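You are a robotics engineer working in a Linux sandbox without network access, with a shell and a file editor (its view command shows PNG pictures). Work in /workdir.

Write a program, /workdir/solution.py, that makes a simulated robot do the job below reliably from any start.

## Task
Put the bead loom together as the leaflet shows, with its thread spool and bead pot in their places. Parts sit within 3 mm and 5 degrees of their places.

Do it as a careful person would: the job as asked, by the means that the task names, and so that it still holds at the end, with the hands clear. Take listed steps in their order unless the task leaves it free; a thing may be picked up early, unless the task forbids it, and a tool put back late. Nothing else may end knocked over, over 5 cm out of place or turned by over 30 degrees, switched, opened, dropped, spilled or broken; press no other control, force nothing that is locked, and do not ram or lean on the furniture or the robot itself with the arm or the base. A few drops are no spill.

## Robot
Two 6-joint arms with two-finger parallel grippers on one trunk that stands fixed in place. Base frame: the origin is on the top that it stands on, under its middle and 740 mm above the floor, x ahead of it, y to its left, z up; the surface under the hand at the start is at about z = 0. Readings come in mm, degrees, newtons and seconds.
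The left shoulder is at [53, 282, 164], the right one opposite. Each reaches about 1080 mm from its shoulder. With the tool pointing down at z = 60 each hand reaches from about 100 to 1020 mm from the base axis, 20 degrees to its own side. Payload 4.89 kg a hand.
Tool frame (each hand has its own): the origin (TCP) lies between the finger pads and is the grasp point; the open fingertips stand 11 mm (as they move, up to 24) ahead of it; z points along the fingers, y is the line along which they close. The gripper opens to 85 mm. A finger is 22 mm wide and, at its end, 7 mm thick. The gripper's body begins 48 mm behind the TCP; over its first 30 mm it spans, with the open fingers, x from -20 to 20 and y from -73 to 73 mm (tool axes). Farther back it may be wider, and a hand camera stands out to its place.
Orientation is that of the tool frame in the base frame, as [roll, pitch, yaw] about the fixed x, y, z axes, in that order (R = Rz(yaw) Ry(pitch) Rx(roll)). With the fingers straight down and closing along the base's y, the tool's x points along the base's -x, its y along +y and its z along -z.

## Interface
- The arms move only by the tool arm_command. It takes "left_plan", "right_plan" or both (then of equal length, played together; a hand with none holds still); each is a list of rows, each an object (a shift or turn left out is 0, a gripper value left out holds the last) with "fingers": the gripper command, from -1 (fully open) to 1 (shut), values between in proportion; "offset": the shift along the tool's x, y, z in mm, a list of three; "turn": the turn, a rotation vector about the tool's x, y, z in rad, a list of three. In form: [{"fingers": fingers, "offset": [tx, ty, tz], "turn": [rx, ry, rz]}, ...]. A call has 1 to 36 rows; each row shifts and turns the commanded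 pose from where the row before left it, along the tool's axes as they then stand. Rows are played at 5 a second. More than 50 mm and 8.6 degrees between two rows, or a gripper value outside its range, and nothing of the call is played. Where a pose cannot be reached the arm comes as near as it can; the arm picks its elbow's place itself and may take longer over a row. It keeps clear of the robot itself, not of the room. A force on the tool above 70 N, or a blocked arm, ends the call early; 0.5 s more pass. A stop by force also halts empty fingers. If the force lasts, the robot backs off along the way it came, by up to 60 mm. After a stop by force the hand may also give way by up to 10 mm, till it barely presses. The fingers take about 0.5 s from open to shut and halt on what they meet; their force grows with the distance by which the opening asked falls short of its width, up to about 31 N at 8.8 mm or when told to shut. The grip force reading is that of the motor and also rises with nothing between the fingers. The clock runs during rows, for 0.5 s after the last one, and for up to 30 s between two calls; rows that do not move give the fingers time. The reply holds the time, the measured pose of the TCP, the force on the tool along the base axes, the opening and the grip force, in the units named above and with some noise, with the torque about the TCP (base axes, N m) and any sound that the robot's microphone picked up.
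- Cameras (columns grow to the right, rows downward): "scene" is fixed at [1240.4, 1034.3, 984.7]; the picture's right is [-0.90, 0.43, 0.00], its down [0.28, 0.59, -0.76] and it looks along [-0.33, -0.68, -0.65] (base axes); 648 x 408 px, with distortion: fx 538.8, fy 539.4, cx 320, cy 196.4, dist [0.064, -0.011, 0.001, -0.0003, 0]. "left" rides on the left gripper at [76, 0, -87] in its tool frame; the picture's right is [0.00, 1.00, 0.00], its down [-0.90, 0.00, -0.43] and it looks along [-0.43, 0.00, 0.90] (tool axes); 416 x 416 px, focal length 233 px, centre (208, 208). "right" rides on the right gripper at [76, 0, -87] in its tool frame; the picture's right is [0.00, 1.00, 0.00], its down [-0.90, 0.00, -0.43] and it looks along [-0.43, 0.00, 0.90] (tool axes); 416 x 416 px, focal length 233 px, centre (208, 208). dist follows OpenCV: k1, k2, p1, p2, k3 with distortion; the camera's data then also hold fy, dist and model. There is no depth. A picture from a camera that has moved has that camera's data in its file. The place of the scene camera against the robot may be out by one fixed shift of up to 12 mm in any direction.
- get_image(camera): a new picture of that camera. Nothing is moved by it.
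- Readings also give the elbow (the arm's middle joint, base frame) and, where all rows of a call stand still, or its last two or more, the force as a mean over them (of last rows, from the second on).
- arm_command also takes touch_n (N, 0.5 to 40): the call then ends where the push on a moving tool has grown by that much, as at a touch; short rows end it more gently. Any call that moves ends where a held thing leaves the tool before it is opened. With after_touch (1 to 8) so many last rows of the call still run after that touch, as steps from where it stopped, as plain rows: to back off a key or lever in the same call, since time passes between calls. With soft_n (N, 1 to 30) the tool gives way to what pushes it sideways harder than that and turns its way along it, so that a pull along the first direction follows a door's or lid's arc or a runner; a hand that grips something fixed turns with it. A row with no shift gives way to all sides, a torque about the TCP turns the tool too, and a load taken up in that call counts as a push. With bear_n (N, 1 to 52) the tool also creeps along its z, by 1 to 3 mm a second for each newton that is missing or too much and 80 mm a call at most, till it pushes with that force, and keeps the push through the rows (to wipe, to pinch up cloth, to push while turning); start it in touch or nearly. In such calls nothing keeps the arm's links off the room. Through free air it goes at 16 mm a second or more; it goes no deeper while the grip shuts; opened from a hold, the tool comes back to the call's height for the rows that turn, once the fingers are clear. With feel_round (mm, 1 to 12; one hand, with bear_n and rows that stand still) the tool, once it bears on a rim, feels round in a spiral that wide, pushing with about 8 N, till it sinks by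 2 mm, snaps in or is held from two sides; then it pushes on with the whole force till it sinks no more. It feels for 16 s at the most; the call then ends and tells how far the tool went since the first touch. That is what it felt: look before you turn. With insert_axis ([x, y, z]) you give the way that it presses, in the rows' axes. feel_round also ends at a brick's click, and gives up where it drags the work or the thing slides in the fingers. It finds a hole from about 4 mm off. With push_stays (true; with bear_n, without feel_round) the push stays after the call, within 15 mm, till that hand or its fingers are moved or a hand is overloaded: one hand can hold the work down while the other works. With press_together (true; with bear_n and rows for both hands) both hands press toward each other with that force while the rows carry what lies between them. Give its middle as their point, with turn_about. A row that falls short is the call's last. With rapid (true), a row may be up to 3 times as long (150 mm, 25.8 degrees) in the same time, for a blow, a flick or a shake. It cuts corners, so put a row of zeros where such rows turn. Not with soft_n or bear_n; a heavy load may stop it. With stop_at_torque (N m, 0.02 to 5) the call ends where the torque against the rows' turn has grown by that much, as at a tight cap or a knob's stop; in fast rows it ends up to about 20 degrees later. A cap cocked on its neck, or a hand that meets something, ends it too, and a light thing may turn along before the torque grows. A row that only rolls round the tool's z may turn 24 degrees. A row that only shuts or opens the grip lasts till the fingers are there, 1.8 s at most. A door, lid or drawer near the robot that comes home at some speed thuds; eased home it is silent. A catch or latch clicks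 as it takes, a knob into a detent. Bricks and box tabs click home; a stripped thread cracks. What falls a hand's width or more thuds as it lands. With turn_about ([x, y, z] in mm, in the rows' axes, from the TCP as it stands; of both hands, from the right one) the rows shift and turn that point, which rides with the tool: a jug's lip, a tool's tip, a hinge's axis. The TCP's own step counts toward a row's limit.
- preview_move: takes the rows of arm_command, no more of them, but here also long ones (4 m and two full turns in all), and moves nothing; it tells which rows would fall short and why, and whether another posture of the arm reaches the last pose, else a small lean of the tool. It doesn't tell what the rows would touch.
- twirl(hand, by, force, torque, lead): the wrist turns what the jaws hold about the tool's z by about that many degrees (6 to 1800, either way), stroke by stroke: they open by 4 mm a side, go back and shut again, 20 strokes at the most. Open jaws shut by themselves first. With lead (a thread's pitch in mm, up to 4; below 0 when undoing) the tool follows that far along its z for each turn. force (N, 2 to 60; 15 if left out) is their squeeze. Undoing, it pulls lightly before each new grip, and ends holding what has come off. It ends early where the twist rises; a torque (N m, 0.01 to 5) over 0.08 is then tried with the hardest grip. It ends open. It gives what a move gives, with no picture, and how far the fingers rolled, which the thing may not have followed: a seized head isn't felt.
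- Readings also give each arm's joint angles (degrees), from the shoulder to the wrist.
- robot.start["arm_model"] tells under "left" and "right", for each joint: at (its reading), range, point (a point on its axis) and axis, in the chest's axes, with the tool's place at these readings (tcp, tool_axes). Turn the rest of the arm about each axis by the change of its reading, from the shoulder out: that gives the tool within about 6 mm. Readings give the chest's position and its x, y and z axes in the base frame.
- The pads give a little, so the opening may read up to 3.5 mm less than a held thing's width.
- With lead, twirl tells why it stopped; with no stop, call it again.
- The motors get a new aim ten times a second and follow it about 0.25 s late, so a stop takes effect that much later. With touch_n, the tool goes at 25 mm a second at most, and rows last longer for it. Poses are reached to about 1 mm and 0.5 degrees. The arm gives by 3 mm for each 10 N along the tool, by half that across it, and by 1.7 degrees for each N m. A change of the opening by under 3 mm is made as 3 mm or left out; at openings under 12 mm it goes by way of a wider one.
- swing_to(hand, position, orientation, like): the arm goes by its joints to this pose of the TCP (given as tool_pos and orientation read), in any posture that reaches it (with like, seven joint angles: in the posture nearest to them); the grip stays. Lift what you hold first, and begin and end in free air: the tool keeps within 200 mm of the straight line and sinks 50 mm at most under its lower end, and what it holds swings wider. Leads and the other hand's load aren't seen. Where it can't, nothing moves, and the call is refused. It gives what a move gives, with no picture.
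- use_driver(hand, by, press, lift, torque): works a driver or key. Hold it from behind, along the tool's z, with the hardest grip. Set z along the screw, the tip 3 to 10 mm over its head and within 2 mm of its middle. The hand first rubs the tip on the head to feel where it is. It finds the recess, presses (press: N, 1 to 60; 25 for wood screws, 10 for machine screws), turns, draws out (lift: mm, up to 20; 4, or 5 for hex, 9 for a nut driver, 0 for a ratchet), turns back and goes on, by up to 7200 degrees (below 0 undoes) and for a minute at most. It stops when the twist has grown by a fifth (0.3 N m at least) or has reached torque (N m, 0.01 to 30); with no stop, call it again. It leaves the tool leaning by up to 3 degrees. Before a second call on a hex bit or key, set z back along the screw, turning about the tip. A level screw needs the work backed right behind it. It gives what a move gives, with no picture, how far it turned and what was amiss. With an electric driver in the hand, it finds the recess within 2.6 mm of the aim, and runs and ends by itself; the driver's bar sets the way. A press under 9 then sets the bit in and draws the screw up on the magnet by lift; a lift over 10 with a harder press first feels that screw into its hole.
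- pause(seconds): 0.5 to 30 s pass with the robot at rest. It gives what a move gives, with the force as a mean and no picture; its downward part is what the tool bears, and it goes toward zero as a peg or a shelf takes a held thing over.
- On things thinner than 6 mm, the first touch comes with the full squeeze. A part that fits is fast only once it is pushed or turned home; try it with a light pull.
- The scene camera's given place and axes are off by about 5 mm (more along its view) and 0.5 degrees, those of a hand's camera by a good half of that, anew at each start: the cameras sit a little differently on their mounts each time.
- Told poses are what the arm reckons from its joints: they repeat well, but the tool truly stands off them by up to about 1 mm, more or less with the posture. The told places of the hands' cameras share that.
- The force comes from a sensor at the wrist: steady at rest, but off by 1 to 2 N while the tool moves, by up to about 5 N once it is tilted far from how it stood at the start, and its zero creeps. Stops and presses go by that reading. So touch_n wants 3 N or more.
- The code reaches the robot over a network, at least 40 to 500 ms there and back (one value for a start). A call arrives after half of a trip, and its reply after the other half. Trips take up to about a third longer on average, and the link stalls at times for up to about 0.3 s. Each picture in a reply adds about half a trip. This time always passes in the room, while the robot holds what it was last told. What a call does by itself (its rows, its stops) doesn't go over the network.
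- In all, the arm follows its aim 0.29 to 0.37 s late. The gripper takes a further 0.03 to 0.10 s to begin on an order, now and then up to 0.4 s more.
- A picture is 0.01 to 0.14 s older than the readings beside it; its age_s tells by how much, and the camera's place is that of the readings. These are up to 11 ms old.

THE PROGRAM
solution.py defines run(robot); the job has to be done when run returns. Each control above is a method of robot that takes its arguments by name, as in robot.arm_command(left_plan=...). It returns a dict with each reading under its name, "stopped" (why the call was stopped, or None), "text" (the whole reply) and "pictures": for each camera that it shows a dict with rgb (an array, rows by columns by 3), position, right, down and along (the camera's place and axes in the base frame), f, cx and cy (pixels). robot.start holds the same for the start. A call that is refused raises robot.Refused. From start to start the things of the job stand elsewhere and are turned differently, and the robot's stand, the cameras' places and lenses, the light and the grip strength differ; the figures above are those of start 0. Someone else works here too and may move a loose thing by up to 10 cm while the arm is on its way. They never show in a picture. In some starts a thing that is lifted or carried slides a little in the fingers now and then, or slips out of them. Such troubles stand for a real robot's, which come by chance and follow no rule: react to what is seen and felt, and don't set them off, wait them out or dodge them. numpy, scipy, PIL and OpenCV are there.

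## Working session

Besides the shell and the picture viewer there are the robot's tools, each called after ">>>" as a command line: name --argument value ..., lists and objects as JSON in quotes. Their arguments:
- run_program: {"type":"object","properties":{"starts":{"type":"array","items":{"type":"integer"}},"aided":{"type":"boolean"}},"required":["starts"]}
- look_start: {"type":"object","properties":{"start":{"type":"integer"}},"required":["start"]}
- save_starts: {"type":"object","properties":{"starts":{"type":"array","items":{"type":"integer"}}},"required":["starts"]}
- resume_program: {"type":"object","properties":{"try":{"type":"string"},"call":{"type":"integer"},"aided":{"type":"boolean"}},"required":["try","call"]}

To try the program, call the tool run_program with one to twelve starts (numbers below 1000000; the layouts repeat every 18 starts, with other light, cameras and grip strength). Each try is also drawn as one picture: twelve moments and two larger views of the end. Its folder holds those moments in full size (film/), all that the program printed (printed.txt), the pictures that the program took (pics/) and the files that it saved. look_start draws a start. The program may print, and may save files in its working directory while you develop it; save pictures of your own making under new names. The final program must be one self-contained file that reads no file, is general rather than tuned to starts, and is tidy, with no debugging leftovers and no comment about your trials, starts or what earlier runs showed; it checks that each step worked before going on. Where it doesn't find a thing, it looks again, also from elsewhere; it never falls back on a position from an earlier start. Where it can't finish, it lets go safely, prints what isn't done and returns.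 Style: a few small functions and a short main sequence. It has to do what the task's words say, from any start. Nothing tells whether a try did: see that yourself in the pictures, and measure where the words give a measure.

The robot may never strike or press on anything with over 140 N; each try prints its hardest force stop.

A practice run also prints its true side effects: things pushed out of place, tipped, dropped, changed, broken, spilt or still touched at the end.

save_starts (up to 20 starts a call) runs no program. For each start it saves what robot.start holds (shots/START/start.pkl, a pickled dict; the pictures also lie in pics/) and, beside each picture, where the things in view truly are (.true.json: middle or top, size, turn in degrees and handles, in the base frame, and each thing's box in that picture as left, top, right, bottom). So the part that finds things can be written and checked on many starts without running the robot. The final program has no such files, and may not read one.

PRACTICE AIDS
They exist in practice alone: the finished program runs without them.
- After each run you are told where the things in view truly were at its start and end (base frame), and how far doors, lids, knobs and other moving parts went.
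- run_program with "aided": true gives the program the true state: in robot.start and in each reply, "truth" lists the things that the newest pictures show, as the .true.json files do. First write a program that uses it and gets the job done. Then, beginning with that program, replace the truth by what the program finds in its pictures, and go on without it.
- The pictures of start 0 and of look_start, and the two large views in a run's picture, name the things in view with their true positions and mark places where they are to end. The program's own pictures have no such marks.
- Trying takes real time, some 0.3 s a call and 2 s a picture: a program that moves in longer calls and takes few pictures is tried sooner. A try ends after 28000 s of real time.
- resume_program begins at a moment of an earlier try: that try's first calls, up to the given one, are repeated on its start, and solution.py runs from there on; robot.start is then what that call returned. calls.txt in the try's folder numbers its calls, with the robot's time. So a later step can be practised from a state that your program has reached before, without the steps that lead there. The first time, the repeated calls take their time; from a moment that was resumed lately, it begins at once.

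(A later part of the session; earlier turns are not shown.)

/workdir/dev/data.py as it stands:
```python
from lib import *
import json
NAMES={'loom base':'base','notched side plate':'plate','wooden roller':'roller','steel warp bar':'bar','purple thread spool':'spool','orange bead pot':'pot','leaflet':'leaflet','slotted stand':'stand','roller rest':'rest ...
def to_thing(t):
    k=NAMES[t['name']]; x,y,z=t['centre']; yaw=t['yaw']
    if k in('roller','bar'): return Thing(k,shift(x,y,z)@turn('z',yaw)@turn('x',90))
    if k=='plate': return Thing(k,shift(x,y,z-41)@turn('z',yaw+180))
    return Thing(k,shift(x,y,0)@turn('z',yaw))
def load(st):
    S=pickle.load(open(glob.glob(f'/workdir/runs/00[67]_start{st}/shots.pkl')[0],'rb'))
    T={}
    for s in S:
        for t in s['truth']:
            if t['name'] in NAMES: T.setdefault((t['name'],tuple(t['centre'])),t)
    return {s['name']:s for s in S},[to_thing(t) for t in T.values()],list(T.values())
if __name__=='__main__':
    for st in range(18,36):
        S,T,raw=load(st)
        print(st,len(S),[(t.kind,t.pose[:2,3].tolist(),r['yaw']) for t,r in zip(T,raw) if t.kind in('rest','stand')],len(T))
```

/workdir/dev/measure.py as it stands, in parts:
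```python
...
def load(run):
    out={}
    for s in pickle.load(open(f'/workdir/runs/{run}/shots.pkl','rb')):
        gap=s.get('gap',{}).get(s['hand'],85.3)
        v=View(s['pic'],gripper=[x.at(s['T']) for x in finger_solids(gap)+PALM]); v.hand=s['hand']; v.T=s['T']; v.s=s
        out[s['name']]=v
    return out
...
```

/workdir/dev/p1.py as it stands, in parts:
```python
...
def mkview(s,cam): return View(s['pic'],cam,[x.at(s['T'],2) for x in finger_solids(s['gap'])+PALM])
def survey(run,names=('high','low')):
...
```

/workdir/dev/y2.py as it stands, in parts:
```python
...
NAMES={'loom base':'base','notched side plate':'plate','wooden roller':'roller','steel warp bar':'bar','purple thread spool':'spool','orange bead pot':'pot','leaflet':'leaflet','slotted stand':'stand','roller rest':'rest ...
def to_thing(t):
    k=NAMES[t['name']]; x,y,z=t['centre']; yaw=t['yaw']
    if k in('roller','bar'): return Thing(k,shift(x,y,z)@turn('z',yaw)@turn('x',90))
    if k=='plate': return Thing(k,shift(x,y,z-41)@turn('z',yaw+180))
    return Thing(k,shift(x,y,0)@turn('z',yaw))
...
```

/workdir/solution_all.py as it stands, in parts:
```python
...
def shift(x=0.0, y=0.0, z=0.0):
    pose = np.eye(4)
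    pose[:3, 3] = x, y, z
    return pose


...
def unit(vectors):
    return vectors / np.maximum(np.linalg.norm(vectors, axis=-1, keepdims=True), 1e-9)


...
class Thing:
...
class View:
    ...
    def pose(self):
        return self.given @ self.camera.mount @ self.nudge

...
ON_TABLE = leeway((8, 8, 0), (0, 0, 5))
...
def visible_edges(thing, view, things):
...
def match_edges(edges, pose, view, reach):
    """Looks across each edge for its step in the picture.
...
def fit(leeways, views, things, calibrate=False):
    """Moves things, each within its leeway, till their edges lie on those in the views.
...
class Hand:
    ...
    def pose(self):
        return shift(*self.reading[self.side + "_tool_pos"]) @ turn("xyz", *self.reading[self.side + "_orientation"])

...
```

View /workdir/v/a38.png

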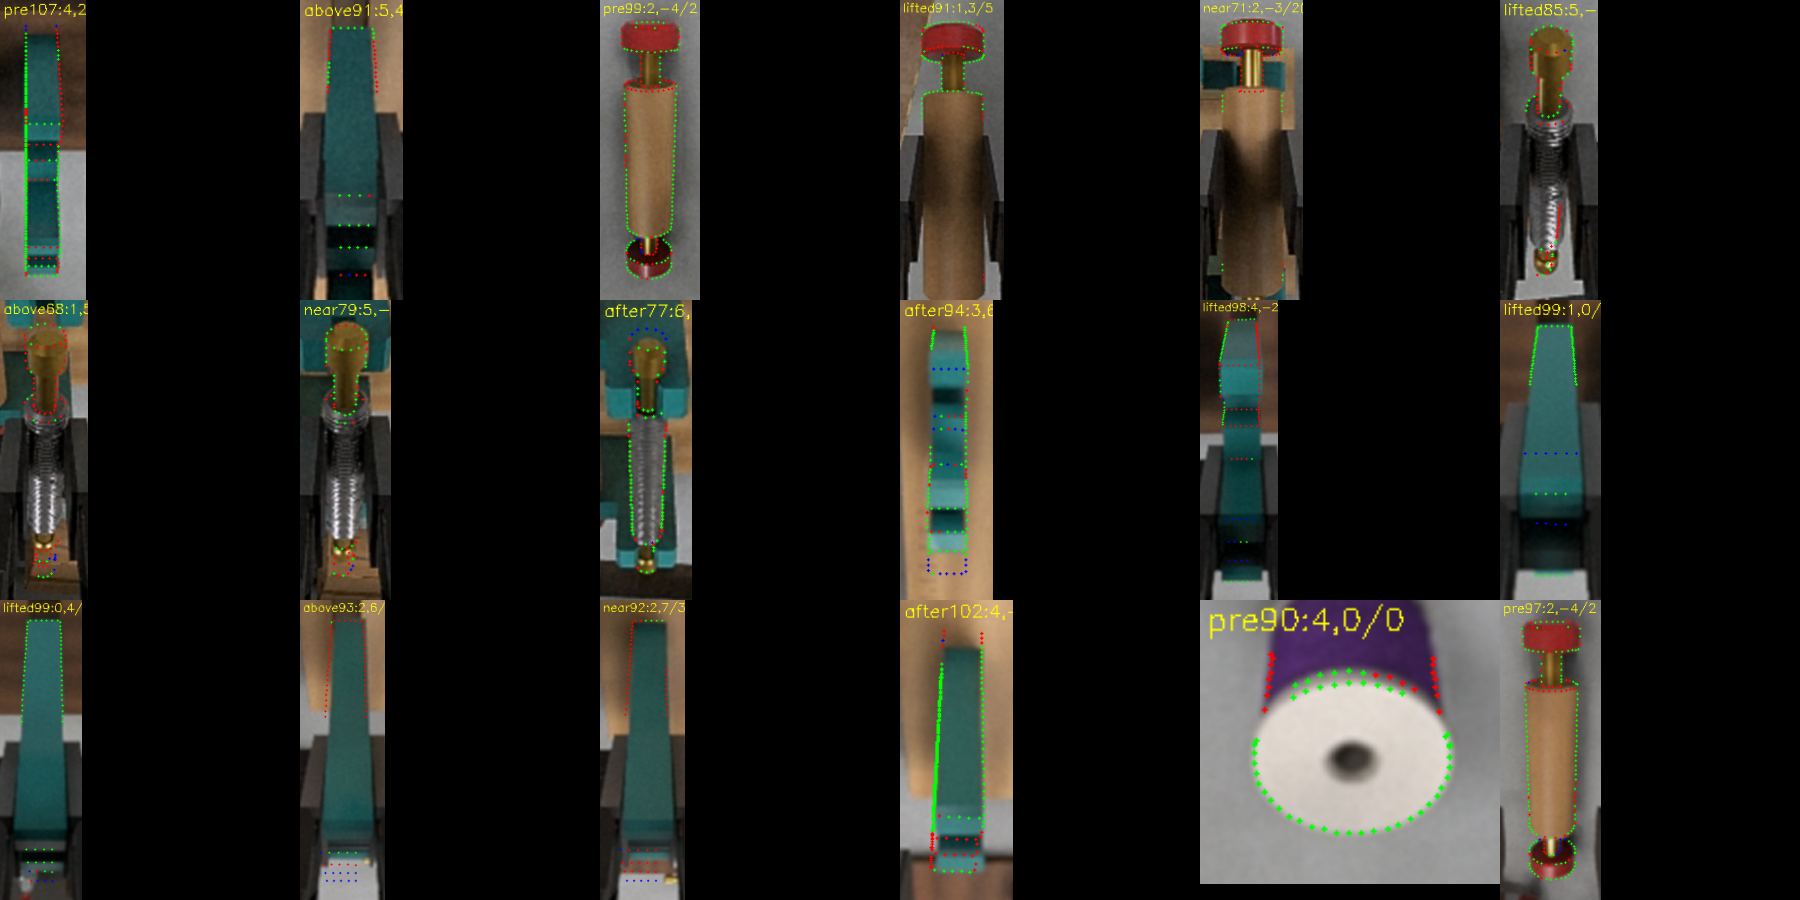

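```bash
cd /workdir; export OMP_NUM_THREADS=1; cat > dev/p8.py <<'EOF'
import sys,time; sys.path.insert(0,'/workdir/dev')
from p1 import *
for run in sorted(os.path.basename(p) for p in glob.glob('/workdir/runs/011_*')):
    S=pickle.load(open(f'/workdir/runs/{run}/shots.pkl','rb')); line=[]
    for s in S:
        if not s['held']: continue
        kind,hold=s['held']; m=Thing(kind,s['T']@hold)
        c=[t for t in s['truth'] if NAMES.get(t['name'])==kind]
        if not c: continue
        t=min(c,key=lambda t:np.linalg.norm(t['centre']-m.middle)); d=t['centre']-m.middle
        if np.linalg.norm(d)>40: continue
        dt=d@s['T'][:3,:3]
        if np.linalg.norm(d)>2.2 or t['tilt']>1.5: print(run[-2:],s['name'],'world',d,'tool',dt,'tilt',t['tilt'],'toolz',s['T'][:3,2],'gap',s['gap'])
print(S[-3]['truth'][0])
EOF
python3 dev/p8.py
```

```text
36 aboveroller world [-0.1  0.3  0.5] tool [ 0.1 -0.5 -0.3] tilt 51 toolz [ 0.7  0.4 -0.7] gap 21.6
36 nearroller world [-0.2  0.7  0. ] tool [-0.4 -0.6  0.1] tilt 51 toolz [ 0.7  0.4 -0.7] gap 21.6
36 liftedbar world [ 0.5  1.2 -0.3] tool [-0.2  1.3  0.3] tilt 2 toolz [ 0.  0. -1.] gap 12.0
36 abovebar world [0.2 0.9 0.7] tool [-0.1  0.9 -0.7] tilt 2 toolz [ 0.  0. -1.] gap 12.0
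36 nearbar world [-0.   1.5  0.8] tool [ 0.1  1.5 -0.8] tilt 2 toolz [ 0.  0. -1.] gap 12.0
36 liftedbar world [-0.2  0.   0. ] tool [-0.1 -0.1 -0. ] tilt 2 toolz [ 0.1  0.1 -1. ] gap 12.0
36 abovebar world [-1.1  0.5  0.5] tool [-1.  -0.3 -0.8] tilt 13 toolz [ 0.2 -0.3 -1. ] gap 12.0
36 nearbar world [-0.7 -0.1 -0.4] tool [-0.7  0.1  0.3] tilt 13 toolz [ 0.2 -0.3 -1. ] gap 12.0
37 aboveplate world [ 0.4 -0.4 -3. ] tool [-0.4  0.4  3. ] tilt 2 toolz [ 0.  0. -1.] gap 12.0
37 nearplate world [ 0.3 -0.2 -3. ] tool [-0.2  0.4  3. ] tilt 2 toolz [ 0.  0. -1.] gap 12.0
37 rimplate world [-0.1  0.2 -2.9] tool [ 0.1 -0.2  2.9] tilt 2 toolz [ 0. -0. -1.] gap 12.0
37 nearspool world [-0.2 -2.3  0.6] tool [-2.3 -0.1 -0.6] tilt 0 toolz [-0. -0. -1.] gap 31.2
37 aboveroller world [-0.9  0.  -0.3] tool [-0.9  0.   0.3] tilt 22 toolz [ 0. -0. -1.] gap 21.6
37 nearroller world [-1.1 -0.1 -0.4] tool [-1.1  0.1  0.4] tilt 22 toolz [ 0. -0. -1.] gap 21.6
37 liftedbar world [0.  0.1 0.4] tool [-0.1 -0.1 -0.4] tilt 4 toolz [-0.  0. -1.] gap 12.0
37 abovebar world [ 0.3  0.5 -0.6] tool [-0.2  0.6  0.6] tilt 3 toolz [ 0.  0. -1.] gap 12.0
37 nearbar world [0.3 0.4 0.6] tool [-0.3  0.5 -0.6] tilt 4 toolz [ 0.  0. -1.] gap 12.0
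37 liftedbar world [0.  0.5 0.1] tool [-0.5  0.  -0.2] tilt 2 toolz [-0.  -0.2 -1. ] gap 12.0
37 abovebar world [0.6 0.6 0.5] tool [ 0.7 -0.7 -0.4] tilt 2 toolz [ 0.2 -0.  -1. ] gap 12.0
37 nearbar world [-0.3  0.9  0.2] tool [-0.3 -0.9 -0.2] tilt 2 toolz [ 0.2 -0.  -1. ] gap 12.0
38 liftedroller world [-0.6 -0.1 -0. ] tool [ 0.1 -0.6  0. ] tilt 2 toolz [-0. -0. -1.] gap 21.6
38 aboveroller world [-0.2  0.2  0.1] tool [ 0.2  0.3 -0.1] tilt 2 toolz [ 0. -0. -1.] gap 21.6
38 nearroller world [0.2 0.1 0.4] tool [-0.2  0.1 -0.4] tilt 2 toolz [-0. -0. -1.] gap 21.6
38 liftedroller world [-0.4 -0.5  0.6] tool [ 0.7  0.3 -0.4] tilt 5 toolz [ 0.3 -0.4 -0.8] gap 21.6
38 aboveroller world [-0.8  0.2  0.7] tool [-0.3 -0.2 -1. ] tilt 24 toolz [ 0.5 -0.  -0.9] gap 21.6
38 nearroller world [-0.5  0.   0.6] tool [-0.2 -0.  -0.8] tilt 25 toolz [ 0.5 -0.  -0.9] gap 21.6
38 liftedbar world [-0.2  0.  -0.1] tool [ 0.  -0.2  0.1] tilt 2 toolz [ 0.  0. -1.] gap 12.0
38 abovebar world [-0.3  0.2  0.3] tool [ 0.3  0.2 -0.3] tilt 2 toolz [-0.  0. -1.] gap 12.0
38 nearbar world [0.2 0.3 0.1] tool [-0.2  0.2 -0.1] tilt 2 toolz [ 0.  0. -1.] gap 12.0
38 liftedbar world [ 0.  -0.  -0.1] tool [-0.  -0.   0.1] tilt 136 toolz [ 0.3 -0.1 -0.9] gap 12.4
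38 abovebar world [ 0.3  0.5 -0.6] tool [-0.1  0.5  0.7] tilt 136 toolz [ 0.3  0.  -0.9] gap 12.4
38 nearbar world [0.3 0.3 0.6] tool [-0.5  0.3 -0.4] tilt 136 toolz [ 0.3  0.  -0.9] gap 12.4
39 liftedroller world [ 1.  -0.1  0.8] tool [ 1.3 -0.2 -0.2] tilt 3 toolz [ 0.5 -0.  -0.9] gap 21.6
39 aboveroller world [ 0.8 -0.3  0.6] tool [ 1.  -0.  -0.2] tilt 23 toolz [ 0.5  0.4 -0.8] gap 21.6
39 nearroller world [0.7 0.2 0.4] tool [ 0.7 -0.3  0.1] tilt 23 toolz [ 0.5  0.4 -0.8] gap 21.6
39 liftedbar world [-0.  -1.   0.2] tool [-1.  -0.1 -0.2] tilt 2 toolz [-0.  0. -1.] gap 11.9
39 abovebar world [1.8 0.3 0.5] tool [-1.8  0.3 -0.5] tilt 2 toolz [-0.  0. -1.] gap 11.9
39 nearbar world [0.9 0.5 0.3] tool [-0.9  0.5 -0.3] tilt 2 toolz [-0.  0. -1.] gap 11.9
39 liftedbar world [-0.2  0.1  0.3] tool [ 0.2 -0.  -0.3] tilt 2 toolz [ 0.  0. -1.] gap 11.9
39 abovebar world [ 0.5 -0.2  0.1] tool [-0.5 -0.2 -0. ] tilt 28 toolz [-0.  -0.5 -0.9] gap 11.9
39 nearbar world [ 0.3 -0.3  0.2] tool [-0.3 -0.3 -0.1] tilt 28 toolz [ 0.  -0.5 -0.9] gap 11.9
41 liftedroller world [ 0.8 -0.  -0.8] tool [-0.7 -0.3  0.8] tilt 59 toolz [-0.   0.1 -1. ] gap 22.0
41 aboveroller world [ 0.9 -0.6  0.1] tool [-0.7 -0.8 -0.1] tilt 49 toolz [-0. -0. -1.] gap 21.6
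41 nearroller world [ 0.4 -0.4 -0.5] tool [-0.3 -0.4  0.5] tilt 49 toolz [ 0.  0. -1.] gap 21.6
41 abovebar world [-0.6  1.1 -0.2] tool [0.4 1.2 0.2] tilt 2 toolz [-0.  0. -1.] gap 12.0
42 nearplate world [ -0.8  -1.6 -16.4] tool [ 1.6  0.4 16.4] tilt 0 toolz [-0. -0. -1.] gap 12.0
42 rimplate world [ -0.9  -1.6 -16.4] tool [ 1.7  0.5 16.4] tilt 0 toolz [-0. -0. -1.] gap 12.0
42 liftedplate world [-0.   0.  -8.8] tool [3.  0.  8.3] tilt 3 toolz [ 0.3  0.  -0.9] gap 12.0
42 aboveplate world [-0.2  0.5 -8.4] tool [2.5 0.3 8.1] tilt 3 toolz [ 0.1  0.3 -0.9] gap 12.0
42 nearplate world [ 0.8  0.3 -8.5] tool [ 2.5 -0.6  8.2] tilt 3 toolz [ 0.1  0.3 -0.9] gap 12.0
42 rimplate world [ 0.4  0.5 -9. ] tool [ 2.7 -0.2  8.6] tilt 3 toolz [ 0.1  0.3 -0.9] gap 12.0
42 aboveroller world [-0.6  0.2 -0.7] tool [0.7 0.1 0.7] tilt 22 toolz [-0. -0. -1.] gap 21.6
42 nearroller world [-1.   0.5 -1.2] tool [1.  0.3 1.2] tilt 22 toolz [ 0.  0. -1.] gap 21.6
42 liftedbar world [ 0.2 -0.   0.6] tool [-0.1  0.  -0.6] tilt 2 toolz [-0.2  0.  -1. ] gap 12.0
42 abovebar world [ 0.  -0.3  0.6] tool [ 0.2  0.5 -0.4] tilt 22 toolz [ 0.1 -0.4 -0.9] gap 12.0
42 nearbar world [ 0.6  0.  -0.3] tool [ 0.6 -0.2  0.3] tilt 22 toolz [ 0.1 -0.4 -0.9] gap 12.0
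{'name': 'loom base', 'centre': [830.0, -82.0, 26.0], 'size': [310.0, 128.0, 52.0], 'yaw': 79.0, 'tilt': 0, 'foot_top_z': [0.0, 52.0]}
```

```bash
cd /workdir; export OMP_NUM_THREADS=1; cat > dev/p9.py <<'EOF'
import sys,time; sys.path.insert(0,'/workdir/dev')
from p1 import *
import lib; lib.note=lambda *a:0
from collections import defaultdict
np.set_printoptions(precision=2)
R=defaultdict(list); sizes=defaultdict(set)
for run in sorted(os.path.basename(p) for p in glob.glob('/workdir/runs/011_*')):
    S,cams,V,T=survey(run,('ov',))
    for i in range(2): fit({t:ON_TABLE*.01 for t in T if t.kind in('base',)},V,T,True)
    for s in S:
        for t in s['truth']:
            if t['name'] in NAMES: sizes[NAMES[t['name']]].add(tuple(t['size']))
        if not s['name'].startswith('pre') or 'leaflet' in s['name']: continue
        kind=s['name'][3:]; v=mkview(s,cams[s['hand']]); TT=[to_thing(t) for t in s['truth'] if t['name'] in NAMES]
        c=[t for t in TT if t.kind==kind]; tip=(s['T']@shift(0,0,55))[:3,3]
        t=min(c,key=lambda t:np.linalg.norm(t.middle-tip)); O=[x for x in TT if x is not t]
        for i in range(2): fit({t:ON_TABLE},[v],O)
        e=visible_edges(t,v,O); P,pull,off,w=match_edges(e,t.pose,v,3)
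        g=pull@t.pose[:3,:3]; mm=off/np.linalg.norm(g,axis=1); n=unit(g)
        for p,d,nn,m,ww in zip(e.points,e.directions,n,mm,w):
            if ww<.3: continue
            if kind=='plate':
                key=('side',) if abs(d[1])<.5 else (round(p[0]),round(p[2])); sgn=np.sign(nn[1]*p[1]) if abs(d[1])<.5 else np.sign(nn[2])
            else:
                r=np.hypot(*p[:2]); zz=abs(p[2])
                if abs(d[2])>.9: key=('flank',round(2*r)); sgn=np.sign(nn[:2]@p[:2])
                elif abs(nn[2])>.6 and kind in('roller','bar'): key=('rim',round(2*r),round(zz,1)); sgn=np.sign(nn[2]*p[2])
                elif kind in('spool','pot'): key=('rim',round(2*r),round(zz,1)); sgn=np.sign(nn[:2]@p[:2])
                else: continue
            R[(kind,)+key].append(m*sgn)
for k in sorted(R,key=str):
    if len(R[k])>25: print(k,len(R[k]),np.percentile(R[k],[25,50,75]))
print({k:list(v)[:3] for k,v in sizes.items()})
EOF
python3 dev/p9.py
```

```text
('bar', 'flank', 10) 118 [-0.8  -0.35  0.17]
('bar', 'flank', 12) 293 [-1.1   0.02  0.32]
('bar', 'flank', 6) 195 [-1.41 -0.41  0.02]
('bar', 'rim', 10, np.float64(50.0)) 40 [-0.45 -0.11  0.05]
('bar', 'rim', 10, np.float64(58.8)) 73 [-1.15 -0.72 -0.27]
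('bar', 'rim', 12, np.float64(34.6)) 64 [-0.2   0.16  0.49]
('plate', 'side') 1850 [0.01 0.1  0.24]
('plate', -19, 55) 33 [1.47 1.77 2.09]
('plate', -30, 55) 103 [0.08 0.18 0.3 ]
('plate', -9, 44) 40 [-0.03  0.09  0.27]
('plate', -9, 55) 61 [1.43 1.77 1.87]
('plate', 13, 82) 30 [-0.08  0.77  0.98]
('plate', 20, 72) 52 [-1.06 -0.11  1.02]
('plate', 20, 82) 54 [1.28 1.78 1.91]
('plate', 30, 82) 111 [-0.26 -0.11 -0.04]
('plate', 4, 55) 65 [0.81 0.88 0.95]
('plate', 4, 82) 55 [-0.39 -0.29 -0.12]
('pot', 'flank', 38) 36 [-0.95 -0.34  0.39]
('pot', 'flank', 40) 34 [0.1  0.22 0.5 ]
('pot', 'rim', 38, np.float64(0.0)) 106 [-1.96 -1.32  0.21]
('pot', 'rim', 40, np.float64(27.0)) 88 [-1.33 -0.4  -0.  ]
('pot', 'rim', 40, np.float64(35.0)) 284 [-0.23  0.06  0.37]
('roller', 'flank', 22) 624 [-0.41 -0.1   0.06]
('roller', 'flank', 23) 114 [0.12 0.27 0.44]
('roller', 'flank', 8) 141 [-1.52 -0.19  0.09]
('roller', 'rim', 22, np.float64(34.6)) 274 [-0.1   0.24  0.96]
('roller', 'rim', 23, np.float64(50.0)) 309 [-0.45 -0.06  0.18]
('roller', 'rim', 23, np.float64(58.8)) 265 [-0.63 -0.24  0.06]
('roller', 'rim', 8, np.float64(34.6)) 36 [-1.09 -0.89 -0.75]
('spool', 'flank', 30) 38 [0.83 0.93 1.04]
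('spool', 'rim', 32, np.float64(35.0)) 31 [-0.14 -0.04  0.  ]
('spool', 'rim', 32, np.float64(38.0)) 182 [0.   0.04 0.11]
{'base': [(310.0, 128.0, 52.0)], 'plate': [(60.0, 12.0, 82.0)], 'roller': [(23.0, 118.0, 23.0)], 'bar': [(12.0, 118.0, 12.0)], 'spool': [(32.0, 30.0, 38.0)], 'pot': [(40.0, 40.0, 35.0)], 'leaflet': [(420.0, 193.0, 265.0)], 'rest': [(188.0, 100.0, 24.0)], 'stand': [(184.0, 84.0, 15.0)]}
```

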